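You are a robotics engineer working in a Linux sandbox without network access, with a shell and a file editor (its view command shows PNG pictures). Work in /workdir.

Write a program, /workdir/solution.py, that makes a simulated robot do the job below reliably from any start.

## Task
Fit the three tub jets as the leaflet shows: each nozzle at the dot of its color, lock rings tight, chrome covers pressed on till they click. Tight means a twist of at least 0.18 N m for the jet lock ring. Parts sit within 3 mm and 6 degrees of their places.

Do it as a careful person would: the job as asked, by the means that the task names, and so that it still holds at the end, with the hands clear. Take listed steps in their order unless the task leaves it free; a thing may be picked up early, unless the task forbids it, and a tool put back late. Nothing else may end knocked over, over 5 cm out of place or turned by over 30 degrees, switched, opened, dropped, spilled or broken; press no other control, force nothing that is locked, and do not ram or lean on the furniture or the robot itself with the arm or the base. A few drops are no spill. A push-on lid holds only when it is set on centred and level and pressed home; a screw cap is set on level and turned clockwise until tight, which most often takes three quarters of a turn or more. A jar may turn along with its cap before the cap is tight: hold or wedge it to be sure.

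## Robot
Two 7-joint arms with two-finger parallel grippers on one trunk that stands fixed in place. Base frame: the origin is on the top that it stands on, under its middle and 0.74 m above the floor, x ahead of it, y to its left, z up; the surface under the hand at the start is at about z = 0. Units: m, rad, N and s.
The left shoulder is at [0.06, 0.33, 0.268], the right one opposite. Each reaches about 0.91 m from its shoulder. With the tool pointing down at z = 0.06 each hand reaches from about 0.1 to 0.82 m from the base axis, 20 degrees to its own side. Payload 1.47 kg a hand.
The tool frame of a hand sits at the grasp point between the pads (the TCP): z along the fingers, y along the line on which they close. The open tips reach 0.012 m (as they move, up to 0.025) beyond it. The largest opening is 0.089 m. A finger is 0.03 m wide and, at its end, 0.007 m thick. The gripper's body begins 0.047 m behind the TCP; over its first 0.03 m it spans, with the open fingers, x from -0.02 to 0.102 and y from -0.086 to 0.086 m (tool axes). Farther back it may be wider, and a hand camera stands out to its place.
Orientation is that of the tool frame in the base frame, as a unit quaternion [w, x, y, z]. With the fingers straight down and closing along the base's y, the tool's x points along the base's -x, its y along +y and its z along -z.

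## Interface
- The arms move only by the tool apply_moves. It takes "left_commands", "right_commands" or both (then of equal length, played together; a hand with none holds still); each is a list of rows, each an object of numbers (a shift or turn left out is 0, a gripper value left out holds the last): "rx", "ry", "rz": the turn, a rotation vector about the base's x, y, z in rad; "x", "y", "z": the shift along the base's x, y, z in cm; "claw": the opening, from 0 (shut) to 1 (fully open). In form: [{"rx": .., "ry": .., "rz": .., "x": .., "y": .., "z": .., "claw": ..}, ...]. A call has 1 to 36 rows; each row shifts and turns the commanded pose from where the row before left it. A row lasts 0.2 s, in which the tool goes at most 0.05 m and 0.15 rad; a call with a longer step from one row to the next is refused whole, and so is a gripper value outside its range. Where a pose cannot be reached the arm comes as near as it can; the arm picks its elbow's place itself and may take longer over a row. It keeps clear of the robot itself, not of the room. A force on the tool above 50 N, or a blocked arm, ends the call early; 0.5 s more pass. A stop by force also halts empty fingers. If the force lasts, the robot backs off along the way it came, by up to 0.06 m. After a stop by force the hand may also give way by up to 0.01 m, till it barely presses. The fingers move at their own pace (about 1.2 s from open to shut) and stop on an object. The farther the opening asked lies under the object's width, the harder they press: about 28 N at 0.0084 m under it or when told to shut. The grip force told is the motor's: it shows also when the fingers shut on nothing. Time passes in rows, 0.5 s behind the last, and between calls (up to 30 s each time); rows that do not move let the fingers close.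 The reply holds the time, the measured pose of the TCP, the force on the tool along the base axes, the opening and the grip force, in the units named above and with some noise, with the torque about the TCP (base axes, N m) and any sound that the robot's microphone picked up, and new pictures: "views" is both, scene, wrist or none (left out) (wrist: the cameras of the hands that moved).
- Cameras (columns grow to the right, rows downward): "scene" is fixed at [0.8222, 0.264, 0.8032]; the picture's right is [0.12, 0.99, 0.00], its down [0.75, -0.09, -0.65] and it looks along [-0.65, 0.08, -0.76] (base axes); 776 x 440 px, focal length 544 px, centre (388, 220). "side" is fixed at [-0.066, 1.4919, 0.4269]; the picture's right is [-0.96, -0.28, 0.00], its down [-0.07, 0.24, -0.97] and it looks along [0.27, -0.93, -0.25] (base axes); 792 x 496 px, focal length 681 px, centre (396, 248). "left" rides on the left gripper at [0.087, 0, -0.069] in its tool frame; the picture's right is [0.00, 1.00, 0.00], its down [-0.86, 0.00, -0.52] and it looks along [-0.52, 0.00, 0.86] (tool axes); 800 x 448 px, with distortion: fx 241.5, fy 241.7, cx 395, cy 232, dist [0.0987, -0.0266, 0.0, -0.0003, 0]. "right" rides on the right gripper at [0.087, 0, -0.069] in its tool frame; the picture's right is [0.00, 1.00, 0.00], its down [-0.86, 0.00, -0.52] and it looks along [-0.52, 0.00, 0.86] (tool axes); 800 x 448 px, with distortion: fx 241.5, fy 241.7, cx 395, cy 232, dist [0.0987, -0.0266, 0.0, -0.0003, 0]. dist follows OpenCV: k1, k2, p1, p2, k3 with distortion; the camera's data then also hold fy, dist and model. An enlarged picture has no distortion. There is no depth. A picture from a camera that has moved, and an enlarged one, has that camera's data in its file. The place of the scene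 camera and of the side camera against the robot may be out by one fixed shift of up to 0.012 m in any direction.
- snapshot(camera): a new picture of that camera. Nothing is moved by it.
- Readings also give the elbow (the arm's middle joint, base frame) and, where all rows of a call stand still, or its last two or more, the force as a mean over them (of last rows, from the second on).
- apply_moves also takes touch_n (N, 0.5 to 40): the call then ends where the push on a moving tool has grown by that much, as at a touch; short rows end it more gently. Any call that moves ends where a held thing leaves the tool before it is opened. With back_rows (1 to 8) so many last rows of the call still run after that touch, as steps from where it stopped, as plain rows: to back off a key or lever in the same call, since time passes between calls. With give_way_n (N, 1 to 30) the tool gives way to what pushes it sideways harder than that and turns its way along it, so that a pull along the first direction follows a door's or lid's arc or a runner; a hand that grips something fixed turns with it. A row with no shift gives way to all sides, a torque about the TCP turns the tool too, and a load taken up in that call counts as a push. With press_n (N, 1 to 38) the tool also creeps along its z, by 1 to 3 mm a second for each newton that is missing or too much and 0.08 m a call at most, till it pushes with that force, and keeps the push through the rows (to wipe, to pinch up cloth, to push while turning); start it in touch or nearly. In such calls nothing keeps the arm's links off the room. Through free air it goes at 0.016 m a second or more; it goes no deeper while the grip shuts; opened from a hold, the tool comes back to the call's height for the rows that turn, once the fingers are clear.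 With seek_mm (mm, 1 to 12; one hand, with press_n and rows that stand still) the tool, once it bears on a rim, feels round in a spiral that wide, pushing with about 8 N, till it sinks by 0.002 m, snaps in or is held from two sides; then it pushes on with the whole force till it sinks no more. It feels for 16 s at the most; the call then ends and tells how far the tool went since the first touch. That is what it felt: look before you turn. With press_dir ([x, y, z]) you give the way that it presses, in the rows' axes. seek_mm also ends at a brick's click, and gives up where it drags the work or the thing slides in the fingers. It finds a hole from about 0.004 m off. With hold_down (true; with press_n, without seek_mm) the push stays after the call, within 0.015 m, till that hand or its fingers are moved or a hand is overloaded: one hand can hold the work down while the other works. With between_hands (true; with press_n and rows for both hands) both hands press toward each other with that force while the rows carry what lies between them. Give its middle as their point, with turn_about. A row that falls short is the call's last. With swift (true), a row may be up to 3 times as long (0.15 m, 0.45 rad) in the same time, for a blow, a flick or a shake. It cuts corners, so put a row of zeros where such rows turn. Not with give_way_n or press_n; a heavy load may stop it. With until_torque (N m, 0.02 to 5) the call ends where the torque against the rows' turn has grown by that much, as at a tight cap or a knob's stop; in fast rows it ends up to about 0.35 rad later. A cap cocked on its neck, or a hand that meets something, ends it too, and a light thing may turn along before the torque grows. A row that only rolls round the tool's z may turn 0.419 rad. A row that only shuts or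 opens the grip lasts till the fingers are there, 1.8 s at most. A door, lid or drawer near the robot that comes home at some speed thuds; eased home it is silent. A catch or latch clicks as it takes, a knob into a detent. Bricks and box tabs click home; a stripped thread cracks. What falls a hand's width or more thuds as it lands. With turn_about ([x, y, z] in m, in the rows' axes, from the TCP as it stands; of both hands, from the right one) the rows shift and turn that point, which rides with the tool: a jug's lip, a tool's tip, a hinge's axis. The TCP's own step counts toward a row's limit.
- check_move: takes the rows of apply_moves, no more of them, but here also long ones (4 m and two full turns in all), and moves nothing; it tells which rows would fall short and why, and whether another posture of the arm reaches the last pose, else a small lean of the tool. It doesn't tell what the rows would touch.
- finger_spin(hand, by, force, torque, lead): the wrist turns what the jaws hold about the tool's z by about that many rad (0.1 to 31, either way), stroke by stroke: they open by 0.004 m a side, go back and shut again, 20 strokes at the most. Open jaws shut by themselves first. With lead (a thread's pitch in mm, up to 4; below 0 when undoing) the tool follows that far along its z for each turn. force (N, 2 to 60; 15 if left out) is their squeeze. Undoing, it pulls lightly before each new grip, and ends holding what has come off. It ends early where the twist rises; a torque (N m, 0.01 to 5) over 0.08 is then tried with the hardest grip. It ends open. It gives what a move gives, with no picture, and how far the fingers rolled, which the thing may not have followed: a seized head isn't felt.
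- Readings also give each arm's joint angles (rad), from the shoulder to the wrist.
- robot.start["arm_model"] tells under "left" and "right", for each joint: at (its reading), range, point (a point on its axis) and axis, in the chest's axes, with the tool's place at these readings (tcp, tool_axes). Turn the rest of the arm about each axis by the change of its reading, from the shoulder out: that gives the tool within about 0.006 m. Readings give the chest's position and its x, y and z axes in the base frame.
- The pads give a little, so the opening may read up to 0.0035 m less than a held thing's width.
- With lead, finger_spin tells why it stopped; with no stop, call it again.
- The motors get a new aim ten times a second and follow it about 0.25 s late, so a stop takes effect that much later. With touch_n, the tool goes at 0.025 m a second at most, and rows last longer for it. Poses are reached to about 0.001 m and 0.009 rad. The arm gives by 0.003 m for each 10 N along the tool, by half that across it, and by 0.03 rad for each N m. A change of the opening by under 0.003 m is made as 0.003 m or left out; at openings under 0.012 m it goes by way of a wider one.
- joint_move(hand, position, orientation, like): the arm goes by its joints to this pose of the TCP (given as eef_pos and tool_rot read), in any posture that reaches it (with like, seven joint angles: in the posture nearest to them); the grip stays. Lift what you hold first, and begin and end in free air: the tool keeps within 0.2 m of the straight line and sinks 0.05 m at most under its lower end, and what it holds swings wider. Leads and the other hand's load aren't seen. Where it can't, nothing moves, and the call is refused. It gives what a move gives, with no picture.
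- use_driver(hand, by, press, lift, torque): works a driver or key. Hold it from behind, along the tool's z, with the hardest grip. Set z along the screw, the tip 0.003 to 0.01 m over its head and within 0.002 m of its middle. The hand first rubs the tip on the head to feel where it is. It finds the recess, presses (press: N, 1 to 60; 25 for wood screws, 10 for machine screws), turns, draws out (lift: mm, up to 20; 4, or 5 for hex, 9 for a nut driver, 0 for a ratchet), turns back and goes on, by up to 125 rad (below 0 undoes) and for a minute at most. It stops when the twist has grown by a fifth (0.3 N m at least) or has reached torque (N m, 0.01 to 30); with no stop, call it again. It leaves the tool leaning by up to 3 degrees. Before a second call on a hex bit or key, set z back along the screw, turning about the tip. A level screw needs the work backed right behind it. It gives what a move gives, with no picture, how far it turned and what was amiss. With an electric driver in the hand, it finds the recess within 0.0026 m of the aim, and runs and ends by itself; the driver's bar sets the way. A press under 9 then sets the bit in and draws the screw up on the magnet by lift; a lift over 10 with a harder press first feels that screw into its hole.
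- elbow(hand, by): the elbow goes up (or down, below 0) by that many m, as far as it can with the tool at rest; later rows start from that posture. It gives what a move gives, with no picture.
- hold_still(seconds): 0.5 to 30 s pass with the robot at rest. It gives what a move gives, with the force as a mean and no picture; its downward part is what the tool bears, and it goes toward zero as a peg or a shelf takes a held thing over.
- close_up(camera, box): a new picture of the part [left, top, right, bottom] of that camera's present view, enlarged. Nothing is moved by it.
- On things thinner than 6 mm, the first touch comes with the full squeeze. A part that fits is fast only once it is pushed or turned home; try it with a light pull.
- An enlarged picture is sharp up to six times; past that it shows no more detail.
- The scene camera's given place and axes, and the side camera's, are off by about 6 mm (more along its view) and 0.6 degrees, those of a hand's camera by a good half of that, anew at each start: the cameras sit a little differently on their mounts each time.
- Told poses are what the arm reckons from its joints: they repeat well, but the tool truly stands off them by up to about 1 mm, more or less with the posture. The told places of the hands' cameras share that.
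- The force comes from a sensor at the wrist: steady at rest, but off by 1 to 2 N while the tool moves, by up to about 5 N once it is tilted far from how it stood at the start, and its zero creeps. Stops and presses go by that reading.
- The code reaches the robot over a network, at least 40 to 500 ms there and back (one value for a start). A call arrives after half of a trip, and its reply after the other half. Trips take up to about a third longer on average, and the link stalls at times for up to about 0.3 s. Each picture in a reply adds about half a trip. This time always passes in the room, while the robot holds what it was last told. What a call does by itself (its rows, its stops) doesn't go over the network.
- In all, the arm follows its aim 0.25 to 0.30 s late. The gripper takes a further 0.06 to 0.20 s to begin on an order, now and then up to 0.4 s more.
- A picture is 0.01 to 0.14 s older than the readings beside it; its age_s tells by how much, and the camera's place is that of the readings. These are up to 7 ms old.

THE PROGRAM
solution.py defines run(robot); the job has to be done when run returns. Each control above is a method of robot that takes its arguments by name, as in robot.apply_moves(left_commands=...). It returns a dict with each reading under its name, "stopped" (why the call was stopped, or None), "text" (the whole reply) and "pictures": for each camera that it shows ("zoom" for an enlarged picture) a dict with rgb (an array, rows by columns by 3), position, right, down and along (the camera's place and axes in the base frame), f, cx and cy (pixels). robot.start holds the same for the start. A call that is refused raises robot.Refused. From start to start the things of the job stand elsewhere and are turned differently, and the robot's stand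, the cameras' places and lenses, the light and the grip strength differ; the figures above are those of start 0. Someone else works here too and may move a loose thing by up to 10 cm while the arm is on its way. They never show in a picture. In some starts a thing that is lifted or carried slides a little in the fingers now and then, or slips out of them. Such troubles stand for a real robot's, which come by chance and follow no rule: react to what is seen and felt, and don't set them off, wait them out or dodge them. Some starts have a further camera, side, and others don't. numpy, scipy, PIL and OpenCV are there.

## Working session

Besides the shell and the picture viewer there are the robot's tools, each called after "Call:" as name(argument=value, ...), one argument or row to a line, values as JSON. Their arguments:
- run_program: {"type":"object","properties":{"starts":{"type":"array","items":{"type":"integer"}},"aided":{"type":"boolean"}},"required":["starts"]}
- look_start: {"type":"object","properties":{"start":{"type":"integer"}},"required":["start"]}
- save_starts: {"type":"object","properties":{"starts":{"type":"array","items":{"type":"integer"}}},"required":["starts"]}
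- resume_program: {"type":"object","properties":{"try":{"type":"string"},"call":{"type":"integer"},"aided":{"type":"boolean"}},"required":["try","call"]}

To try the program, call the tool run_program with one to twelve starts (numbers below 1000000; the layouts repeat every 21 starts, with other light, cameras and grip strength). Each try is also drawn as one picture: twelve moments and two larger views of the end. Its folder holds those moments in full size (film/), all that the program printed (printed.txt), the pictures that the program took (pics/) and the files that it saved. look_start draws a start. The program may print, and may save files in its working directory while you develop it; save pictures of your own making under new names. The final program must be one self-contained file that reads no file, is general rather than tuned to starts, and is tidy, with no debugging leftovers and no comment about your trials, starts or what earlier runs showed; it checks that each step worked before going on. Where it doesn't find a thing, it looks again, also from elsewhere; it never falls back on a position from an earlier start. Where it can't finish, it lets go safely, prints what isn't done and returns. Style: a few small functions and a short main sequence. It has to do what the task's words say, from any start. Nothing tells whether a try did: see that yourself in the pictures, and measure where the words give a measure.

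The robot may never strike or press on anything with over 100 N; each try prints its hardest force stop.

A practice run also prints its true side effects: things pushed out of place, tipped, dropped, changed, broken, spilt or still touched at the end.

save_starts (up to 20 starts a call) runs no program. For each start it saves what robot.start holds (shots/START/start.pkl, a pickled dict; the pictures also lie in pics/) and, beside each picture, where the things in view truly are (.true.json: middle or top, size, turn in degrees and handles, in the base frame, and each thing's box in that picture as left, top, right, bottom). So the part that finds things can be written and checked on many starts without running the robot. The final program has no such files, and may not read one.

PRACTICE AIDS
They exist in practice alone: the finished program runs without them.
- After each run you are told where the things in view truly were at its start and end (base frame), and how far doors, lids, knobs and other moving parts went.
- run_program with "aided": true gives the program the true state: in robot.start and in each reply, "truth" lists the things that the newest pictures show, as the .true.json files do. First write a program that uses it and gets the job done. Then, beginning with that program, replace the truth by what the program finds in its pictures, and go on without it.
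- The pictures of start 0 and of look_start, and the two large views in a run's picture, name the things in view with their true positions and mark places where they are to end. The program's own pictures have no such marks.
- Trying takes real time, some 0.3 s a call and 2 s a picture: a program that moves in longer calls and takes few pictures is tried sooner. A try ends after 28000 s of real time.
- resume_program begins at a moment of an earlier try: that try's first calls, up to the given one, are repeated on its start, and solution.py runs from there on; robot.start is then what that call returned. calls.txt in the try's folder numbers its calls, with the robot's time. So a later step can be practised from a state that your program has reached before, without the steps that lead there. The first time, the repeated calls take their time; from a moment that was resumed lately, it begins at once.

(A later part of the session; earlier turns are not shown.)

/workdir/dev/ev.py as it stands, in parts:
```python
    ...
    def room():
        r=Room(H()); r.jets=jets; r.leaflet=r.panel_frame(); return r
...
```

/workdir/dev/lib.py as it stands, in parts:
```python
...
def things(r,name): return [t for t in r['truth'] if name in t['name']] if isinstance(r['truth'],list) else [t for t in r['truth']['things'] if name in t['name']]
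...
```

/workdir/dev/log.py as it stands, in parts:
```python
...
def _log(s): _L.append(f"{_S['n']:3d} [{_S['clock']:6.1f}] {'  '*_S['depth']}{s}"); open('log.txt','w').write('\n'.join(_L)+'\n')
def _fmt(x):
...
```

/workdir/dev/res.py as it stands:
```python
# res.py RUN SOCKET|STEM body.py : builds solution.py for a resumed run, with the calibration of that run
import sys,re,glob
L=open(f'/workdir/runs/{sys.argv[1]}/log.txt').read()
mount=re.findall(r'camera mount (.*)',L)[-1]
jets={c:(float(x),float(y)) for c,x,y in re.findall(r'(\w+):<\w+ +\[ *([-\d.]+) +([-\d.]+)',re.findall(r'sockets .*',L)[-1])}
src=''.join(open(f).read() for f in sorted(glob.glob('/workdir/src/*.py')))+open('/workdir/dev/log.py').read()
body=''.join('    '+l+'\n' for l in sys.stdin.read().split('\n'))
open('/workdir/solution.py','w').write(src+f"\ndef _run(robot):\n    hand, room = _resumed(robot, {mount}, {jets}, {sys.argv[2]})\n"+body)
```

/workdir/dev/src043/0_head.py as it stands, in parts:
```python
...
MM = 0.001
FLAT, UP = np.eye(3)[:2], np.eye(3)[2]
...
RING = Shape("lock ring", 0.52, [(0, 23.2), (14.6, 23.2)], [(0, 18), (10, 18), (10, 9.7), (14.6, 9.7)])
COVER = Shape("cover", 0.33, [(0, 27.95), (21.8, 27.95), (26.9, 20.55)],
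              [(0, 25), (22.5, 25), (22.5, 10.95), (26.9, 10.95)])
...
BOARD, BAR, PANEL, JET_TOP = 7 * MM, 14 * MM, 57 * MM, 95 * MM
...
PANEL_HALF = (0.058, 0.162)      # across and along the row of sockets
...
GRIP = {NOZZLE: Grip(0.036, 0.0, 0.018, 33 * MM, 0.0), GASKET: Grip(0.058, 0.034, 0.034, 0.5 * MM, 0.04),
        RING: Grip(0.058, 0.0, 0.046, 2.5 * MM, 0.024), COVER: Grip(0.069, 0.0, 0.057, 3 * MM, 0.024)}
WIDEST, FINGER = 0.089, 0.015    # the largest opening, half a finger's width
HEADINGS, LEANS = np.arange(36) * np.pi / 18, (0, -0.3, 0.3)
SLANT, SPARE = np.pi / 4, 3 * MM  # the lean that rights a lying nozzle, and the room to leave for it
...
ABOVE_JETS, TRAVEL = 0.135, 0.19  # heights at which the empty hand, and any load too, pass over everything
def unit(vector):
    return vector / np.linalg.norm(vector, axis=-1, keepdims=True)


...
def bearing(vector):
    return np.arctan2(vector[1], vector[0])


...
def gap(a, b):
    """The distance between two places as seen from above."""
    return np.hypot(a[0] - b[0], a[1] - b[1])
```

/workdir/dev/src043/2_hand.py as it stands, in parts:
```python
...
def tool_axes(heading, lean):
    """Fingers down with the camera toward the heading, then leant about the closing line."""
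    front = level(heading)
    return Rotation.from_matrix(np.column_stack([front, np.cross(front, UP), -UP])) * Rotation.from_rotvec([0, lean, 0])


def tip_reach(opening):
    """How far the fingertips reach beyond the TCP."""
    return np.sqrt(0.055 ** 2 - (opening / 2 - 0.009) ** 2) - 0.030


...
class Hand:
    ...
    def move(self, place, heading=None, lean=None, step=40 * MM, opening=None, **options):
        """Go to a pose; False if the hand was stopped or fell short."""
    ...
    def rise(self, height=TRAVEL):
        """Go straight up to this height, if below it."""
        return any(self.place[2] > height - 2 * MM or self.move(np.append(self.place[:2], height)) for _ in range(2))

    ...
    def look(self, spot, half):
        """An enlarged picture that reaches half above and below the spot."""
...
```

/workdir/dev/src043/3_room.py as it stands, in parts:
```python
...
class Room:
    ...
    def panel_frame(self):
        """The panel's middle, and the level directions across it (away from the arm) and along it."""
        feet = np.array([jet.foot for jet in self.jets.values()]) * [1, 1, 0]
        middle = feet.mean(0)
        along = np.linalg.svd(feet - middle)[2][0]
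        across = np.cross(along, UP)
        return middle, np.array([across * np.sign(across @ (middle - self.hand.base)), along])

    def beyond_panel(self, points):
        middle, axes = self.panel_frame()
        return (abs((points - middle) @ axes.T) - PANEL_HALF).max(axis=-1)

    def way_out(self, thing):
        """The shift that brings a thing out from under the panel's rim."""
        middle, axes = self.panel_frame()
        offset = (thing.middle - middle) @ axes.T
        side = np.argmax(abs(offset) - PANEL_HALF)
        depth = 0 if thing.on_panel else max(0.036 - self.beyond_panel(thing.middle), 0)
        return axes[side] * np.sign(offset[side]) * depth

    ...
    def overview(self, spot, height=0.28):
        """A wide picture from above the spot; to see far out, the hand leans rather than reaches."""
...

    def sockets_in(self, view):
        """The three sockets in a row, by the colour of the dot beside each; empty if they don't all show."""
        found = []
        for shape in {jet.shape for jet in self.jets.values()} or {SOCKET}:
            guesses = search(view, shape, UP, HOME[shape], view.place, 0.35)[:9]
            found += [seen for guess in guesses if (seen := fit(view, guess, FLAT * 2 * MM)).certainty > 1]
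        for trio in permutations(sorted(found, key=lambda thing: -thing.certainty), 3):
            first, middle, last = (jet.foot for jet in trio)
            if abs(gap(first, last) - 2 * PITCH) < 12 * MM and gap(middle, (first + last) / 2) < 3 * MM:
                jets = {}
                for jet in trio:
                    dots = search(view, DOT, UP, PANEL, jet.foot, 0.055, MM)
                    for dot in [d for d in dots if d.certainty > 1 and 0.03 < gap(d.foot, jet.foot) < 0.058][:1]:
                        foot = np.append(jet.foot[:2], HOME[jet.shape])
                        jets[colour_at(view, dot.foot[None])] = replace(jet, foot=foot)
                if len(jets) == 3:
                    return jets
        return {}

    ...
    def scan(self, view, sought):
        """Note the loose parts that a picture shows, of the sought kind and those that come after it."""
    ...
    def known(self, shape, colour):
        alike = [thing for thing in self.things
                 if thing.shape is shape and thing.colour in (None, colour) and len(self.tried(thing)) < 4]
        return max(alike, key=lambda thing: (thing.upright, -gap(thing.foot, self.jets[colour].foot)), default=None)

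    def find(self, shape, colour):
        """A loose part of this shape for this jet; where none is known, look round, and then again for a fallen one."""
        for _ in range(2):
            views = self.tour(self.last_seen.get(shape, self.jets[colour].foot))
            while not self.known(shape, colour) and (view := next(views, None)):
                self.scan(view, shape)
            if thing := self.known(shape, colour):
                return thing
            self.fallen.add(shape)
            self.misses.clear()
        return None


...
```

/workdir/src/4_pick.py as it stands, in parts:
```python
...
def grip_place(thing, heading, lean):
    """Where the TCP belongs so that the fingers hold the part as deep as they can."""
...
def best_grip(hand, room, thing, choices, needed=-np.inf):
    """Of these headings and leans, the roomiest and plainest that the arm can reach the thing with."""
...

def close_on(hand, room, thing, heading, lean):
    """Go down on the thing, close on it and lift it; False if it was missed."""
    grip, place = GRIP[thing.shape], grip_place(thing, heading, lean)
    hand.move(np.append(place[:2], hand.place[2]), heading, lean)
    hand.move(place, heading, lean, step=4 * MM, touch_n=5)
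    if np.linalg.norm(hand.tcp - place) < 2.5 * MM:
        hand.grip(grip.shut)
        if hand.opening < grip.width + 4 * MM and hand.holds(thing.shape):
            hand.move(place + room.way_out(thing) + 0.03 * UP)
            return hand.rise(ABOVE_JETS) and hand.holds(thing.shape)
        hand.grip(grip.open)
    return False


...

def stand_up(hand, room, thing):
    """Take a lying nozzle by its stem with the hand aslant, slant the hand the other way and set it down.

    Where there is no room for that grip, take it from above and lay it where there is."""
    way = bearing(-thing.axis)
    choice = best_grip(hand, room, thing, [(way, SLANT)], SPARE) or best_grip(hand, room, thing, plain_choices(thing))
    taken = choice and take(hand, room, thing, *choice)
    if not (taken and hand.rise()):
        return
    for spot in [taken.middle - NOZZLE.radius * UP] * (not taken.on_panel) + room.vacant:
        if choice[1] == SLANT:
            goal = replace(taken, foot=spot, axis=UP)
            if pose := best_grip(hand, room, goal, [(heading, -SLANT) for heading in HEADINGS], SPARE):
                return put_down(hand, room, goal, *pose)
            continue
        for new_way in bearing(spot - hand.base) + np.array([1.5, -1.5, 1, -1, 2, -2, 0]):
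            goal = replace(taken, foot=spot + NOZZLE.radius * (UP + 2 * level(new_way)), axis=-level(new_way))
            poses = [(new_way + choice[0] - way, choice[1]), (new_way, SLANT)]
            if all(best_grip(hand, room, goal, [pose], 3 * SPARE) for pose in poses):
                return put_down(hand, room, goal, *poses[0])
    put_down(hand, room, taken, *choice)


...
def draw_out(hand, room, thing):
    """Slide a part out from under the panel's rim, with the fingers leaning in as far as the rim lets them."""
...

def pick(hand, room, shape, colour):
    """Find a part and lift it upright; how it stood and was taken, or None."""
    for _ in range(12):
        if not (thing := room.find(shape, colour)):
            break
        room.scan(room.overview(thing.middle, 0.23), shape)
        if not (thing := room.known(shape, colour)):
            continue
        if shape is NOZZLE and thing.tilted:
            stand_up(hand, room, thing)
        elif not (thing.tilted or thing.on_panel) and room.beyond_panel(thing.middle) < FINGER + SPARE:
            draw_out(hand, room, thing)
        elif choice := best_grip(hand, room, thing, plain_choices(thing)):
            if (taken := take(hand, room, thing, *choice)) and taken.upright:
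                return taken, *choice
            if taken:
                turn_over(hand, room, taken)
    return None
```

```bash
cd /workdir; grep -E "WHERE|draw_out|apply|MOVE|mount|take|best_grip|check|CRASH|sockets" runs/044_start95/log.txt | cut -c1-200 | head -130
```

```text
  3 [ 827.1] WHERE <lock ring  [321.  320.    9.8] ax=[0. 0. 1.] s=0.75> beyond 10.038170335097831
  3 [ 827.1] draw_out <lock ring  [321.  320.    9.8] ax=[0. 0. 1.] s=0.75>
  4 [ 827.1]   best_grip  -> (-0.0050, -0.3000)
  6 [ 836.1]   apply 5 p=[328.9 320.   39.8] w=0.0576 ff=0.0 F=[0.1, 0.4, -0.2] Tz=0.0  
  7 [ 838.3]   apply  p=[329.1 320.1  40. ] w=0.0475 ff=27.6 F=[0.2, 0.2, -0.2] Tz=-0.01  
  8 [ 840.8]   apply 8 p=[354.6 320.3  40. ] w=0.0475 ff=27.7 F=[0.1, 0.6, -0.1] Tz=0.0  
  9 [ 842.0] draw_out -> None
 12 [ 845.5] WHERE <lock ring  [346.3 320.6   9.2] ax=[0. 0. 1.] s=0.75> beyond 35.341411041278114
 14 [ 854.4] apply 5 p=[388.8 321.2  56.5] w=0.0204 ff=0.0 F=[0.1, 0.3, -0.3] Tz=-0.02 row 29: touch 
 15 [ 857.6] apply 8 p=[367.8 320.3  47.4] w=0.0204 ff=0.3 F=[-1.0, 0.6, 3.1] Tz=-0.01 row 11: touch 
 19 [ 862.1] WHERE <lock ring  [346.1 320.9   8.6] ax=[0. 0. 1.] s=0.77> beyond 35.191699639189174
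 19 [ 862.1] draw_out <lock ring  [346.1 320.9   8.6] ax=[0. 0. 1.] s=0.77>
 20 [ 862.1]   best_grip  -> (-0.0050, -0.3000)
 22 [ 871.2]   apply 5 p=[351.8 320.6  39.2] w=0.0583 ff=0.0 F=[0.2, 0.3, -0.3] Tz=-0.01  
 23 [ 872.5]   apply 5 p=[353.  321.2  38.2] w=0.0583 ff=0.2 F=[0.1, 0.3, -0.3] Tz=-0.01  
 24 [ 874.7]   apply  p=[353.2 321.2  38.3] w=0.0473 ff=27.9 F=[-0.6, 0.1, 2.3] Tz=0.0  
 25 [ 876.0]   apply 8 p=[353.6 320.2  38.1] w=0.0473 ff=27.8 F=[0.1, 0.3, -0.3] Tz=-0.01  
 26 [ 877.4] draw_out -> None
 29 [ 880.9] WHERE <lock ring  [347.  320.6   9.1] ax=[0. 0. 1.] s=0.75> beyond 36.00281213822979
 31 [ 890.0] apply 5 p=[390.6 320.1  56.6] w=0.0204 ff=0.1 F=[0.1, 0.1, -0.3] Tz=-0.03 row 30: touch 
 32 [ 893.5] apply 8 p=[360.6 320.3  47.3] w=0.0204 ff=0.0 F=[-1.4, 0.5, 3.9] Tz=-0.03 row 14: touch 
 37 [ 899.3] WHERE <lock ring  [346.7 320.5   8.6] ax=[0. 0. 1.] s=0.76> beyond 35.71216215262855
 37 [ 899.3] draw_out <lock ring  [346.7 320.5   8.6] ax=[0. 0. 1.] s=0.76>
 38 [ 899.3]   best_grip  -> (-0.0050, -0.3000)
 40 [ 908.4]   apply 5 p=[352.7 319.9  38.8] w=0.0583 ff=0.0 F=[0.1, 0.3, -0.3] Tz=0.0  
 41 [ 910.6]   apply  p=[352.6 320.1  38.8] w=0.0475 ff=27.7 F=[0.3, 0.1, 0.2] Tz=0.0  
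 42 [ 911.8]   apply 8 p=[353.5 320.3  38.8] w=0.0475 ff=27.9 F=[0.3, 0.1, 0.0] Tz=0.0  
 43 [ 913.2] draw_out -> None
 46 [ 916.7] WHERE <lock ring  [347.5 320.8   8.7] ax=[0. 0. 1.] s=0.78> beyond 36.54443635562881
 48 [ 925.6] apply 5 p=[390.2 320.4  55.4] w=0.0204 ff=0.2 F=[0.3, 0.3, -0.3] Tz=-0.03 row 29: touch 
 49 [ 929.2] apply 8 p=[358.4 321.   47.3] w=0.0204 ff=0.1 F=[-1.1, -0.3, 3.7] Tz=-0.01 row 14: touch 
 54 [ 935.0] WHERE <lock ring  [346.6 321.    8.6] ax=[0. 0. 1.] s=0.78> beyond 35.654968683768445
 54 [ 935.0] draw_out <lock ring  [346.6 321.    8.6] ax=[0. 0. 1.] s=0.78>
 55 [ 935.0]   best_grip  -> (-0.0050, -0.3000)
 57 [ 944.1]   apply 5 p=[351.9 321.1  38.6] w=0.0583 ff=0.1 F=[0.0, 0.0, -0.2] Tz=-0.02  
 58 [ 945.4]   apply 5 p=[352.9 321.4  38.6] w=0.0583 ff=0.0 F=[0.3, 0.2, -0.3] Tz=-0.01  
 59 [ 947.5]   apply  p=[353.5 320.8  38.6] w=0.0473 ff=27.2 F=[-0.1, 0.1, 0.0] Tz=-0.02  
 60 [ 948.8]   apply 8 p=[354.5 321.3  38.7] w=0.0473 ff=27.2 F=[-0.1, 0.2, -0.1] Tz=-0.01  
 61 [ 950.2] draw_out -> None
 64 [ 953.7] WHERE <lock ring  [347.3 321.6   8.6] ax=[0. 0. 1.] s=0.77> beyond 36.3877137349372
 66 [ 962.7] apply 5 p=[390.  321.6  54.3] w=0.0204 ff=0.2 F=[0.0, 0.1, -0.5] Tz=-0.03 row 29: touch 
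 67 [ 965.2] apply 8 p=[376.9 321.7  47.2] w=0.0204 ff=0.3 F=[-0.9, -0.3, 3.7] Tz=-0.04 row 9: touch 
 71 [ 969.8] WHERE <lock ring  [346.8 321.4   8.6] ax=[0. 0. 1.] s=0.78> beyond 35.85771455490445
 71 [ 969.8] draw_out <lock ring  [346.8 321.4   8.6] ax=[0. 0. 1.] s=0.78>
 72 [ 969.8]   best_grip  -> (-0.0050, -0.3000)
 74 [ 978.8]   apply 5 p=[353. 321.  38.] w=0.0583 ff=0.0 F=[0.0, 0.3, -0.1] Tz=-0.01  
 75 [ 980.8]   apply  p=[353.1 321.   38.3] w=0.0475 ff=26.6 F=[0.2, 0.3, -0.1] Tz=-0.01  
 76 [ 982.0]   apply 8 p=[352.9 320.8  39.2] w=0.0475 ff=26.7 F=[0.0, 0.2, -0.3] Tz=-0.02  
 77 [ 983.5] draw_out -> None
 80 [ 987.0] WHERE <lock ring  [346.5 321.3   8.5] ax=[0. 0. 1.] s=0.77> beyond 35.57400336248625
 82 [ 997.3] apply 5 p=[388.9 321.5  36.1] w=0.0196 ff=0.0 F=[0.3, 0.5, -0.4] Tz=-0.02  
 83 [1000.9] apply 8 p=[351.8 321.2  35.4] w=0.0196 ff=0.1 F=[0.3, 0.1, -0.6] Tz=-0.03  
 85 [1004.0] mount blue lock ring
 89 [1008.0]   draw_out <lock ring  [316.  320.9   8.6] ax=[0. 0. 1.] s=0.66>
 90 [1008.0]     best_grip  -> (-0.0050, -0.3000)
 92 [1016.9]     apply 5 p=[323.7 320.6  38.9] w=0.0583 ff=0.0 F=[0.1, 0.4, -0.3] Tz=-0.01  
 93 [1019.1]     apply  p=[323.8 320.6  39. ] w=0.0473 ff=26.6 F=[0.0, 0.5, 0.0] Tz=-0.01  
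 94 [1021.8]     apply 8 p=[354.7 320.5  39. ] w=0.0468 ff=27.5 F=[-0.2, 0.4, -0.2] Tz=-0.01  
 95 [1023.2]   draw_out -> None
101 [1029.0]   best_grip  -> (0.0000, 0)
101 [1029.0]   take <lock ring  [346.6 320.6   8.6] ax=[0. 0. 1.] s=0.78> 0.0000 0
103 [1037.2]     apply 5 p=[347.  320.8  77.1] w=0.058 ff=0.1 F=[0.1, 0.5, -0.1] Tz=-0.03  
106 [1042.5]     apply 5 p=[345.9 320.4  33. ] w=0.058 ff=0.0 F=[0.2, 0.4, -0.4] Tz=-0.03  
107 [1044.5]     apply  p=[346.1 320.4  33.2] w=0.0473 ff=26.8 F=[-0.2, 0.3, 0.1] Tz=-0.03  
109 [1047.2]   take -> <lock ring  [345.9 320.5   7. ] ax=[0. 0. 1.] s=0.69>
115 [1058.2]     apply 3 p=[253.  450.1  94. ] w=0.0464 ff=25.8 F=[1.8, 1.5, -3.3] Tz=-0.02 row 17: touch 
116 [1060.9]     apply ease p=[252.9 450.1  94. ] w=0.0464 ff=25.6 F=[0.8, -0.9, 5.1] Tz=-0.02  
123 [1072.5]   apply 4 p=[253.6 449.2 108.4] w=0.0236 ff=0.1 F=[0.1, -0.2, 0.4] Tz=-0.03 row 9: touch 
128 [1080.3]   apply 5 p=[253.3 450.2  96.7] w=0.0576 ff=0.1 F=[0.2, 0.2, -0.4] Tz=-0.03  
134 [1169.8]   apply 4 p=[253.8 450.  102.3] w=0.0236 ff=0.0 F=[0.0, 0.0, 0.2] Tz=-0.03 row 12: touch 
134 [1169.8] mount -> True
137 [1174.7] WHERE <cover  [385.7 219.3   7. ] ax=[0. 0. 1.] s=0.52> beyond 75.1694227016241
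139 [1184.8] apply 5 p=[432.5 219.3  36.7] w=0.0196 ff=0.1 F=[0.4, 0.5, -0.3] Tz=-0.03  
140 [1186.0] apply 5 p=[432.2 219.4  35.6] w=0.0196 ff=0.0 F=[0.4, 0.6, -0.1] Tz=-0.03  
141 [1192.1] apply 8 p=[361.4 219.7  35.8] w=0.0192 ff=0.0 F=[4.3, 1.0, -1.3] Tz=0.0  
142 [1193.3] apply 8 p=[361.2 219.8  35.6] w=0.0192 ff=0.0 F=[5.2, 0.9, -1.1] Tz=0.01  
147 [1199.3] WHERE <cover  [320.5 218.2   7.2] ax=[0. 0. 1.] s=0.47> beyond 9.96632481038539
147 [1199.3] draw_out <cover  [320.5 218.2   7.2] ax=[0. 0. 1.] s=0.47>
148 [1199.3]   best_grip  -> (-0.0035, -0.3000)
150 [1208.6]   apply 5 p=[328.  217.8  34.9] w=0.0688 ff=0.1 F=[0.4, 0.4, -0.4] Tz=0.0  
151 [1210.8]   apply  p=[328.1 217.9  35.1] w=0.0569 ff=27.3 F=[0.4, 0.4, -0.2] Tz=-0.01  
152 [1213.3]   apply 8 p=[353.2 217.7  35.7] w=0.0569 ff=26.9 F=[0.1, 0.5, -0.7] Tz=-0.01  
153 [1214.7] draw_out -> None
156 [1218.4] WHERE <cover  [345.7 218.1   7.2] ax=[0. 0. 1.] s=0.51> beyond 35.2055792778602
158 [1228.2] apply 5 p=[392.7 218.2  36.3] w=0.0199 ff=0.0 F=[0.1, 0.5, -0.6] Tz=-0.03  
159 [1232.5] apply 8 p=[349.4 217.8  36. ] w=0.0199 ff=0.1 F=[6.0, 0.9, -1.6] Tz=0.03  
160 [1233.9] apply 8 p=[346.6 217.1  35.8] w=0.0199 ff=0.1 F=[6.5, 1.1, -1.2] Tz=0.03  
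165 [1239.9] WHERE <cover  [306.3 217.3   6.8] ax=[0. 0. 1.] s=0.48> beyond -4.19598704217676
165 [1239.9] draw_out <cover  [306.3 217.3   6.8] ax=[0. 0. 1.] s=0.48>
166 [1239.9]   best_grip  -> (-0.0035, -0.3000)
168 [1249.2]   apply 5 p=[323.  216.8  35.1] w=0.0688 ff=0.0 F=[0.3, 0.7, -0.5] Tz=0.01  
169 [1250.9]   apply  p=[323.1 216.9  35.3] w=0.0569 ff=27.1 F=[0.3, 0.9, 0.0] Tz=0.01  
170 [1254.1]   apply 8 p=[364.  217.   35.9] w=0.0569 ff=26.7 F=[0.5, 0.5, -0.8] Tz=-0.01  
171 [1255.6] draw_out -> None
174 [1259.3] WHERE <cover  [346.7 217.3   7.1] ax=[0. 0. 1.] s=0.48> beyond 36.19654005476733
176 [1269.1] apply 5 p=[393.9 216.7  36.5] w=0.0204 ff=0.1 F=[0.3, 0.5, -0.4] Tz=-0.03  
177 [1270.4] apply 5 p=[393.9 216.6  35.7] w=0.0204 ff=0.1 F=[0.3, 0.6, -0.3] Tz=-0.03  
178 [1275.4] apply 8 p=[337.9 217.5  37.4] w=0.0204 ff=0.2 F=[5.8, 1.4, -1.5] Tz=0.02  
179 [1276.9] apply 8 p=[336.3 216.9  36.1] w=0.0204 ff=0.1 F=[7.3, 1.8, -0.1] Tz=0.0  
184 [1282.8] WHERE <cover  [295.6 217.8   6. ] ax=[0. 0. 1.] s=0.47> beyond -14.912256590595744
184 [1282.8] draw_out <cover  [295.6 217.8   6. ] ax=[0. 0. 1.] s=0.47>
185 [1282.8]   best_grip  -> (-0.0035, -0.3000)
187 [1292.2]   apply 5 p=[322.8 217.3  35. ] w=0.0684 ff=0.0 F=[0.2, 0.6, -0.4] Tz=0.0  
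188 [1294.4]   apply  p=[323.  217.3  35.3] w=0.0532 ff=27.8 F=[0.2, 0.6, 0.0] Tz=0.0  
189 [1298.0]   apply 8 p=[373.7 217.2  35.5] w=0.0532 ff=27.4 F=[0.5, 0.9, -0.3] Tz=0.01  
190 [1299.5] draw_out -> None
193 [1303.2] WHERE <cover  [346.4 217.6   7.5] ax=[0. 0. 1.] s=0.47> beyond 35.870234114923804
195 [1313.0] apply 5 p=[393.4 217.5  36.7] w=0.0204 ff=0.2 F=[0.4, 0.7, -0.3] Tz=-0.02  
196 [1314.2] apply 5 p=[393.2 217.6  35.5] w=0.0204 ff=0.2 F=[0.2, 0.5, -0.5] Tz=-0.02  
197 [1318.3] apply 8 p=[349.7 217.3  35.1] w=0.0204 ff=0.1 F=[0.4, 0.6, -0.3] Tz=-0.03  
199 [1321.4] mount yellow cover
203 [1325.3]   draw_out <cover  [309.2 217.9   6. ] ax=[0. 0. 1.] s=0.48>
204 [1325.3]     best_grip  -> (-0.0035, -0.3000)
206 [1334.5]     apply 5 p=[321.4 217.7  35.1] w=0.0688 ff=0.2 F=[0.6, 0.4, -0.1] Tz=0.0  
207 [1335.8]     apply 5 p=[322.5 217.9  34.2] w=0.0688 ff=0.1 F=[0.5, 0.7, -0.3] Tz=0.01  
208 [1337.8]     apply  p=[322.5 218.   34.3] w=0.0569 ff=27.5 F=[0.4, 0.4, 0.0] Tz=0.0  
209 [1340.8]     apply 8 p=[360.3 217.8  35.4] w=0.0569 ff=27.8 F=[0.5, 0.4, -0.4] Tz=-0.01  
210 [1342.2]   draw_out -> None
216 [1348.1]   best_grip  -> (5.9341, 0)
216 [1348.1]   take <cover  [347.1 217.6   6.5] ax=[0. 0. 1.] s=0.49> 5.9341 0
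218 [1355.8]     apply 5 p=[346.9 217.4  89.2] w=0.0688 ff=0.0 F=[0.3, 0.5, -0.3] Tz=-0.02  
221 [1361.6]     apply 5 p=[346.6 217.2  31. ] w=0.0688 ff=0.1 F=[0.6, 0.6, -0.3] Tz=-0.02  
222 [1363.8]     apply  p=[346.7 217.2  31.2] w=0.0564 ff=27.2 F=[0.6, 0.6, 0.0] Tz=-0.02  
224 [1366.5]   take -> <cover  [346.6 217.2   6.4] ax=[0. 0. 1.] s=0.57>
230 [1378.8]     apply 3 p=[234.4 350.5  84.8] w=0.0559 ff=26.9 F=[0.6, 0.6, -0.5] Tz=-0.02 row 20: touch 
231 [1381.5]     apply ease p=[234.1 350.2  82.3] w=0.0559 ff=26.9 F=[0.2, -0.4, 5.5] Tz=-0.03  
238 [1393.9]   apply 4 p=[234.5 350.1 110.9] w=0.0244 ff=0.4 F=[0.2, 0.4, 0.3] Tz=-0.02 row 12: touch 
239 [1397.1]   apply ease p=[235.  349.9 109.6] w=0.0204 ff=0.7 F=[-3.9, -1.5, 21.6] Tz=-0.1  {'heard': 'snap'}
240 [1398.9]   MOVE [235.  349.9 135. ] -> False
241 [1400.1] mount -> True
```

```bash
cd /workdir && cp dev/src043/4_pick.py src/4_pick.py && python3 - <<'E'
p='src/4_pick.py'
s=open(p).read()
s=s.replace('''def close_on(''','''def rim_choices(room, thing):
    """The grips that lean in under the panel's rim, if that keeps straight fingers from the thing."""
    if thing.tilted or thing.on_panel or room.beyond_panel(thing.middle) > FINGER + SPARE:
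        return []
    out = room.way_out(thing)
    return [(bearing(out), min(LEANS)), (bearing(-out), max(LEANS))]


def close_on(''')
s=s.replace('def pick(','''def draw_out(hand, room, thing, heading, lean):
    """Reach as far under the panel's rim as the fingers go, and slide the part out into the open."""
    grip, out = GRIP[thing.shape], room.way_out(thing)
    place, fingers = grip_place(thing, heading, lean), tool_axes(heading, lean).apply(UP)
    at_rim, above = (place + fingers * (height - place[2]) / fingers[2] for height in (PANEL - 5 * MM, ABOVE_JETS))
    short = unit(out) * max(FINGER + SPARE - room.beyond_panel(at_rim), 0)
    if hand.move(above + short, heading, lean, opening=grip.open) and hand.move(place + short, step=4 * MM, touch_n=5):
        hand.grip(grip.shut)
        hand.move(place + short + out + MM * UP, step=4 * MM, touch_n=8)
        hand.grip(grip.open)
    room.things.remove(thing)
    room.last_seen[thing.shape] = thing.middle
    room.misses.append((thing, heading, lean))


def pick(''')
s=s.replace('''            stand_up(hand, room, thing)
        elif choice''','''            stand_up(hand, room, thing)
        elif choice := best_grip(hand, room, thing, rim_choices(room, thing)):
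            draw_out(hand, room, thing, *choice)
        elif choice''')
open(p,'w').write(s)
E
awk 'length>120' src/*.py
cat > dev/rim.txt <<'E'
def where(shape, x, y):
    room.things = []
    room.scan(room.overview(np.array([x, y, 0]), 0.25), shape)
    t = min([t for t in room.things if t.shape is shape], key=lambda t: gap(t.middle, [x - 0.06, y]), default=None)
    _log(f'WHERE {_fmt(t)} beyond {room.beyond_panel(t.middle) * 1000 if t else None}')
    return t
def shove(t, beyond):
    z = BOARD + 3 * MM + tip_reach(0.004)
    back = t.shape.radius + 0.010
    hand.rise(); hand.move(np.array([t.foot[0] + back + 0.006, t.foot[1], TRAVEL]), np.pi / 2, 0, opening=0.004)
    hand.move(np.append(hand.place[:2], z), step=5 * MM, touch_n=5)
    hand.move(np.array([0.311 + beyond + back, t.foot[1], z]), step=3 * MM, touch_n=3)
    hand.move(hand.place + [0.004, 0, 0]); hand.rise()
def draw(t):
    choice = best_grip(hand, room, t, rim_choices(room, t))
    if choice: draw_out(hand, room, t, *choice)
t = where(RING, 0.40, 0.32); draw(t); t = where(RING, 0.40, 0.32)
for beyond in (0.015, 0.0, -0.006, -0.012):
    shove(t, beyond); t = where(RING, 0.40, 0.32)
    if not t: break
    draw(t); t = where(RING, 0.40, 0.32)
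if t: shove(t, -0.003)
room.things = []; room.misses.clear()
mount(hand, room, 'blue', RING, screw_ring)
t = where(COVER, 0.47, 0.305)
for beyond in (0.005, -0.012):
    shove(t, beyond); t = where(COVER, 0.40, 0.305)
    if not t: break
    draw(t); t = where(COVER, 0.40, 0.305)
if t: shove(t, -0.004)
room.things = []; room.misses.clear()
mount(hand, room, 'yellow', COVER, partial(click_cover, covered=[]))
hand.rise(0.25)
E
python3 dev/res.py 043_start95 STEM < dev/rim.txt; python3 -c "import solution"
```

```text
(no output)
```

Call:
resume_program(
  try="043_start95",
  call=356,
)

```text
start 95: the program ran to its end; ended at 1294 s after 200 calls; force stops 0; side effects: none; picture: runs/045_start95/film.png
truly, at the start (base frame, m): blue jet nozzle middle [0.296, 0.672, 0.035], turned -23.0 degrees; jet gasket middle [0.213, 0.135, 0.017], turned -90.0 degrees; yellow jet nozzle middle [0.189, 0.574, 0.035], turned -44.0 degrees; jet gasket middle [0.258, 0.05, 0.017], turned -90.0 degrees; grey jet nozzle middle [0.267, 0.553, 0.035], turned -107.0 degrees; jet gasket middle [0.303, 0.135, 0.017], turned -90.0 degrees; jet lock ring middle [0.403, 0.6, 0.015], turned -90.0 degrees; chrome jet cover middle [0.428, 0.305, 0.021], turned -72.0 degrees; jet lock ring middle [0.386, 0.494, 0.015], turned 78.0 degrees; chrome jet cover middle [0.386, 0.219, 0.021], turned 160.0 degrees; jet lock ring middle [0.364, 0.4, 0.015], turned -175.0 degrees; chrome jet cover middle [0.428, 0.032, 0.021], turned 96.0 degrees; jet panel middle [0.253, 0.35, 0.039], turned -90.0 degrees; tub jets board middle [0.328, 0.35, 0.007], turned -90.0 degrees; tub jets leaflet middle [0.6, 0.35, 0.133], turned -90.0 degrees; teal pajama top middle [0.31,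 -0.228, 0.022], its own corners (two of the hem, then the upper outer ends) [[0.333, -0.279, 0.003], [0.304, -0.224, 0.002], [0.372, -0.196, 0.001], [0.195, -0.272, 0.002]], the middle of its top edge [0.275, -0.183, 0.002], 22% lying open
truly, at the end (base frame, m): blue jet nozzle middle [0.253, 0.45, 0.067], turned -8.0 degrees; jet gasket middle [0.253, 0.25, 0.059], turned -67.0 degrees; yellow jet nozzle middle [0.252, 0.35, 0.067], turned -51.0 degrees; jet gasket middle [0.253, 0.451, 0.06], turned -1.0 degrees; grey jet nozzle middle [0.253, 0.25, 0.067], turned -144.0 degrees; jet gasket middle [0.253, 0.35, 0.059], turned -39.0 degrees; jet lock ring middle [0.253, 0.35, 0.069], turned -88.0 degrees; chrome jet cover middle [0.253, 0.35, 0.071], turned -10.0 degrees; jet lock ring middle [0.252, 0.25, 0.069], turned 68.0 degrees; chrome jet cover middle [0.386, 0.219, 0.021], turned 160.0 degrees; jet lock ring middle [0.289, 0.326, 0.015], turned 180.0 degrees; chrome jet cover middle [0.428, 0.032, 0.021], turned 96.0 degrees; jet panel middle [0.253, 0.35, 0.039], turned -90.0 degrees; tub jets board middle [0.328, 0.35, 0.007], turned -90.0 degrees; teal pajama top middle [0.31, -0.228, 0.022], its own corners (two of the hem, then the upper outer ends) [[0.333, -0.279, 0.003], [0.304, -0.224, 0.002], [0.372, -0.196, 0.001], [0.195, -0.272, 0.002]], the middle of its top edge [0.275, -0.183, 0.002], 22% lying open; tub jets leaflet middle [0.6, 0.35, 0.133], turned -90.0 degrees
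```

```bash
cd /workdir && grep -E "WHERE|draw_out|apply|MOVE|mount|take|check|CRASH|sockets" runs/045_start95/log.txt | cut -c1-170 | head -90
```

```text
  3 [ 827.1] WHERE <lock ring  [320.9 319.9   9.2] ax=[0. 0. 1.] s=0.75> beyond 9.97688334959463
  4 [ 827.1] draw_out <lock ring  [320.9 319.9   9.2] ax=[0. 0. 1.] s=0.75> -0.0050 -0.3000
  6 [ 836.0]   apply 5 p=[329.1 320.7  39.4] w=0.0576 ff=0.1 F=[0.1, 0.3, -0.1] Tz=-0.01  
  7 [ 837.3]   apply 5 p=[328.5 320.   38.5] w=0.0576 ff=0.0 F=[0.2, 0.4, -0.2] Tz=0.0  
  8 [ 839.5]   apply  p=[328.6 320.   38.7] w=0.0475 ff=27.3 F=[0.3, 0.4, 0.0] Tz=0.0  
  9 [ 841.9]   apply 8 p=[354.3 320.1  39.4] w=0.0475 ff=27.6 F=[0.1, 0.3, -0.4] Tz=-0.01  
 10 [ 843.4] draw_out -> None
 13 [ 846.9] WHERE <lock ring  [346.9 320.5   8.6] ax=[0. 0. 1.] s=0.77> beyond 35.9102237729272
 15 [ 858.2] apply 5 p=[386.3 321.   44.3] w=0.0048 ff=0.1 F=[0.1, 0.5, -0.4] Tz=-0.02 row 32: touch 
 16 [ 860.7] apply 3 p=[368.7 320.6  39.2] w=0.0048 ff=0.1 F=[-1.9, 1.7, 8.1] Tz=-0.05 row 9: touch 
 20 [ 867.3] WHERE <lock ring  [336.9 321.2   9.3] ax=[0. 0. 1.] s=0.74> beyond 25.930631594604062
 22 [ 869.2] WHERE <lock ring  [336.7 321.2   8.9] ax=[0. 0. 1.] s=0.74> beyond 25.750599914295286
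 24 [ 880.9] apply 5 p=[376.3 321.5  33.1] w=0.0048 ff=0.2 F=[0.2, 0.2, -0.2] Tz=-0.02  
 25 [ 884.1] apply 3 p=[344.8 321.6  34.4] w=0.0048 ff=0.0 F=[0.2, 0.3, -0.4] Tz=-0.03  
 29 [ 890.6] WHERE <lock ring  [307.3 322.4  11.2] ax=[0. 0. 1.] s=0.55> beyond -3.676906100427431
 30 [ 890.6] draw_out <lock ring  [307.3 322.4  11.2] ax=[0. 0. 1.] s=0.55> -0.0050 -0.3000
 32 [ 899.4]   apply 5 p=[324.7 322.2  39.8] w=0.0576 ff=0.1 F=[0.1, 0.3, -0.1] Tz=-0.01  
 33 [ 901.6]   apply  p=[324.9 322.2  40.1] w=0.046 ff=26.6 F=[0.1, 0.0, 0.2] Tz=-0.01  
 34 [ 904.6]   apply 8 p=[364.6 322.5  41.2] w=0.046 ff=26.5 F=[0.1, 0.4, -0.3] Tz=0.0  
 35 [ 906.0] draw_out -> None
 38 [ 909.5] WHERE <lock ring  [345.9 322.8   8.7] ax=[0. 0. 1.] s=0.76> beyond 34.91260110094189
 40 [ 921.2] apply 5 p=[384.9 323.2  36.2] w=0.004 ff=0.1 F=[-0.1, 0.3, -0.3] Tz=-0.02  
 41 [ 922.4] apply 5 p=[385.3 323.1  35.1] w=0.004 ff=0.0 F=[0.1, 0.3, -0.3] Tz=-0.02  
 42 [ 926.7] apply 3 p=[338.5 322.6  34.8] w=0.004 ff=0.1 F=[0.4, 0.2, -0.2] Tz=-0.03  
 46 [ 933.2] WHERE None beyond None
 46 [ 933.2] mount blue lock ring
139 [1160.1] mount -> False
142 [1167.8] WHERE <cover  [429.8 304.9   7.1] ax=[0. 0. 1.] s=0.52> beyond 118.9185272675963
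144 [1179.3] apply 5 p=[474.8 305.1  33.1] w=0.004 ff=0.0 F=[0.3, 0.5, -0.2] Tz=-0.02  
145 [1180.5] apply 5 p=[474.6 305.4  34.1] w=0.004 ff=0.1 F=[0.4, 0.3, -0.2] Tz=-0.03  
146 [1185.6] apply 3 p=[413.3 304.5  33.8] w=0.004 ff=0.0 F=[0.4, 0.5, -0.4] Tz=-0.03  
147 [1189.5] apply 3 p=[374.1 304.4  34.7] w=0.0036 ff=0.1 F=[0.4, 0.4, -0.2] Tz=-0.03 row 16: touch 
151 [1196.1] WHERE <cover  [331.5 297.3   7.8] ax=[0. 0. 1.] s=0.46> beyond 20.613475250764367
153 [1198.0] WHERE <cover  [331.4 297.2   7.7] ax=[0. 0. 1.] s=0.46> beyond 20.59233233195774
155 [1209.6] apply 5 p=[375.4 297.1  33. ] w=0.004 ff=0.1 F=[0.1, 0.6, -0.3] Tz=-0.02  
156 [1210.8] apply 5 p=[375.1 296.9  34. ] w=0.004 ff=0.0 F=[0.3, 0.5, -0.3] Tz=-0.03  
157 [1212.3] apply 3 p=[373.9 296.8  34.8] w=0.0036 ff=0.2 F=[1.5, 0.3, -0.5] Tz=-0.03 row 3: touch 
161 [1218.8] WHERE <cover  [331.1 296.8   7.6] ax=[0. 0. 1.] s=0.46> beyond 20.293183456749844
163 [1220.7] WHERE <cover  [331.  296.7   7.9] ax=[0. 0. 1.] s=0.47> beyond 20.182023397049257
165 [1232.2] apply 5 p=[375.2 296.8  33.1] w=0.004 ff=0.0 F=[0.1, 0.4, -0.5] Tz=-0.03  
166 [1233.7] apply 3 p=[373.6 297.   33.7] w=0.0036 ff=0.1 F=[1.1, 0.4, -0.3] Tz=-0.03 row 3: touch 
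168 [1236.8] mount yellow cover
173 [1242.3]   take <cover  [330.3 296.6   7. ] ax=[0. 0. 1.] s=0.47> 0.0000 0
175 [1249.9]     apply 5 p=[330.1 296.8  88.9] w=0.0684 ff=0.1 F=[0.4, 0.8, -0.4] Tz=-0.03  
178 [1255.7]     apply 5 p=[329.9 296.1  30.8] w=0.0684 ff=0.1 F=[0.2, 0.5, -0.5] Tz=-0.03  
179 [1257.9]     apply  p=[330.  296.1  30.9] w=0.0552 ff=27.0 F=[0.5, 0.5, -0.3] Tz=-0.03  
181 [1260.6]   take -> <cover  [329.6 296.2   6.3] ax=[0. 0. 1.] s=0.60>
187 [1271.8]     apply 3 p=[252.9 350.1  83.5] w=0.0552 ff=27.3 F=[-1.2, -1.3, -0.7] Tz=-0.02 row 21: touch 
188 [1274.1]     apply ease p=[252.3 349.1  82.2] w=0.0552 ff=27.0 F=[1.3, 2.0, 3.0] Tz=-0.02  
195 [1286.2]   apply 4 p=[253.5 349.6 110.7] w=0.0244 ff=0.1 F=[0.2, 0.5, 0.5] Tz=-0.02 row 12: touch 
196 [1289.6]   apply ease p=[255.2 348.6 108.7] w=0.0248 ff=1.3 F=[-5.3, -4.2, 17.7] Tz=0.05  {'heard': 'snap'}
197 [1290.8]   MOVE [255.2 348.6 135. ] -> False
198 [1292.0] mount -> True
```

```bash
cd /workdir && python3 - <<'E'
p='src/3_room.py'
s=open(p).read()
s=s.replace('''    def sockets_in(self, view):''','''    def peek(self):
        """A slanted picture of what lies under the panel's far rim."""
        middle, (across, _) = self.panel_frame()
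        rim = middle + PANEL_HALF[0] * across
        self.hand.rise()
        self.hand.move(rim + 0.04 * across + 0.16 * UP, bearing(across), min(LEANS))
        return self.hand.look(rim, 0.08)

    def sockets_in(self, view):''')
s=s.replace('''                self.scan(view, shape)
            if thing := self.known(shape, colour):''','''                self.scan(view, shape)
            if not self.known(shape, colour):
                self.scan(self.peek(), shape)
            if thing := self.known(shape, colour):''')
open(p,'w').write(s)
E
cat > dev/rim.txt <<'E'
def where(shape, x, y):
    room.things = []
    room.scan(room.overview(np.array([x, y, 0]), 0.25), shape)
    room.scan(room.peek(), shape)
    t = min([t for t in room.things if t.shape is shape], key=lambda t: gap(t.middle, [x - 0.06, y]), default=None)
    _log(f'WHERE {_fmt(t)} beyond {room.beyond_panel(t.middle) * 1000 if t else None}')
    return t
def shove(t, beyond):
    z = BOARD + 3 * MM + tip_reach(0.004)
    back = t.shape.radius + 0.012
    hand.rise(); hand.move(np.array([t.foot[0] + back, t.foot[1], TRAVEL]), np.pi / 2, 0, opening=0.004)
    hand.move(np.append(hand.place[:2], z), step=5 * MM, touch_n=5)
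    hand.move(np.array([0.311 + beyond + back + 0.0015, t.foot[1], z]), step=3 * MM, touch_n=4)
    hand.move(hand.place + [0.004, 0, 0]); hand.rise()
def draw(t):
    choice = best_grip(hand, room, t, rim_choices(room, t))
    if choice: draw_out(hand, room, t, *choice)
t = where(RING, 0.40, 0.32); draw(t); t = where(RING, 0.40, 0.32)
for beyond in (-0.008, -0.012, -0.016):
    shove(t, beyond); t = where(RING, 0.40, 0.32)
    if not t: break
    draw(t); t = where(RING, 0.40, 0.32)
    if not t or t.foot[0] < 0.33: break
if t and t.foot[0] > 0.33: shove(t, -0.010)
room.things = []; room.misses.clear()
mount(hand, room, 'blue', RING, screw_ring)
t = where(COVER, 0.47, 0.305)
if t: shove(t, -0.012)
room.things = []; room.misses.clear()
t = where(COVER, 0.40, 0.305)
mount(hand, room, 'yellow', COVER, partial(click_cover, covered=[]))
hand.rise(0.25)
E
python3 dev/res.py 043_start95 STEM < dev/rim.txt; python3 -c "import solution"
```

```text
(no output)
```

Call:
resume_program(
  try="043_start95",
  call=356,
)

```text
start 95: the program ran to its end; ended at 1205 s after 160 calls; force stops 0; side effects: none; picture: runs/046_start95/film.png
truly, at the start (base frame, m): blue jet nozzle middle [0.296, 0.672, 0.035], turned -23.0 degrees; jet gasket middle [0.213, 0.135, 0.017], turned -90.0 degrees; yellow jet nozzle middle [0.189, 0.574, 0.035], turned -44.0 degrees; jet gasket middle [0.258, 0.05, 0.017], turned -90.0 degrees; grey jet nozzle middle [0.267, 0.553, 0.035], turned -107.0 degrees; jet gasket middle [0.303, 0.135, 0.017], turned -90.0 degrees; jet lock ring middle [0.403, 0.6, 0.015], turned -90.0 degrees; chrome jet cover middle [0.428, 0.305, 0.021], turned -72.0 degrees; jet lock ring middle [0.386, 0.494, 0.015], turned 78.0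 degrees; chrome jet cover middle [0.386, 0.219, 0.021], turned 160.0 degrees; jet lock ring middle [0.364, 0.4, 0.015], turned -175.0 degrees; chrome jet cover middle [0.428, 0.032, 0.021], turned 96.0 degrees; jet panel middle [0.253, 0.35, 0.039], turned -90.0 degrees; tub jets board middle [0.328, 0.35, 0.007], turned -90.0 degrees; tub jets leaflet middle [0.6, 0.35, 0.133], turned -90.0 degrees; teal pajama top middle [0.31, -0.228, 0.022], its own corners (two of the hem, then the upper outer ends) [[0.333, -0.279, 0.003], [0.304, -0.224, 0.002], [0.372, -0.196, 0.001], [0.195, -0.272, 0.002]], the middle of its top edge [0.275, -0.183, 0.002], 22% lying open
truly, at the end (base frame, m): blue jet nozzle middle [0.252, 0.45, 0.067], turned -8.0 degrees; jet gasket middle [0.253, 0.25, 0.059], turned -67.0 degrees; yellow jet nozzle middle [0.252, 0.35, 0.067], turned -52.0 degrees; jet gasket middle [0.252, 0.451, 0.059], turned -1.0 degrees; grey jet nozzle middle [0.253, 0.25, 0.067], turned -144.0 degrees; jet gasket middle [0.252, 0.35, 0.059], turned -38.0 degrees; jet lock ring middle [0.252, 0.35, 0.069], turned -88.0 degrees; chrome jet cover middle [0.252, 0.35, 0.071], turned -20.0 degrees; jet lock ring middle [0.252, 0.25, 0.069], turned 68.0 degrees; chrome jet cover middle [0.386, 0.219, 0.021], turned 160.0 degrees; jet lock ring middle [0.252, 0.45, 0.069], turned -112.0 degrees; chrome jet cover middle [0.428, 0.032, 0.021], turned 96.0 degrees; jet panel middle [0.252, 0.35, 0.039], turned -90.0 degrees; tub jets board middle [0.328, 0.35, 0.007], turned -90.0 degrees; teal pajama top middle [0.31, -0.228, 0.022], its own corners (two of the hem, then the upper outer ends) [[0.333, -0.279, 0.003], [0.304, -0.224, 0.002], [0.372, -0.196, 0.001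], [0.195, -0.272, 0.002]], the middle of its top edge [0.275, -0.183, 0.002], 22% lying open; tub jets leaflet middle [0.6, 0.35, 0.133], turned -90.0 degrees
```

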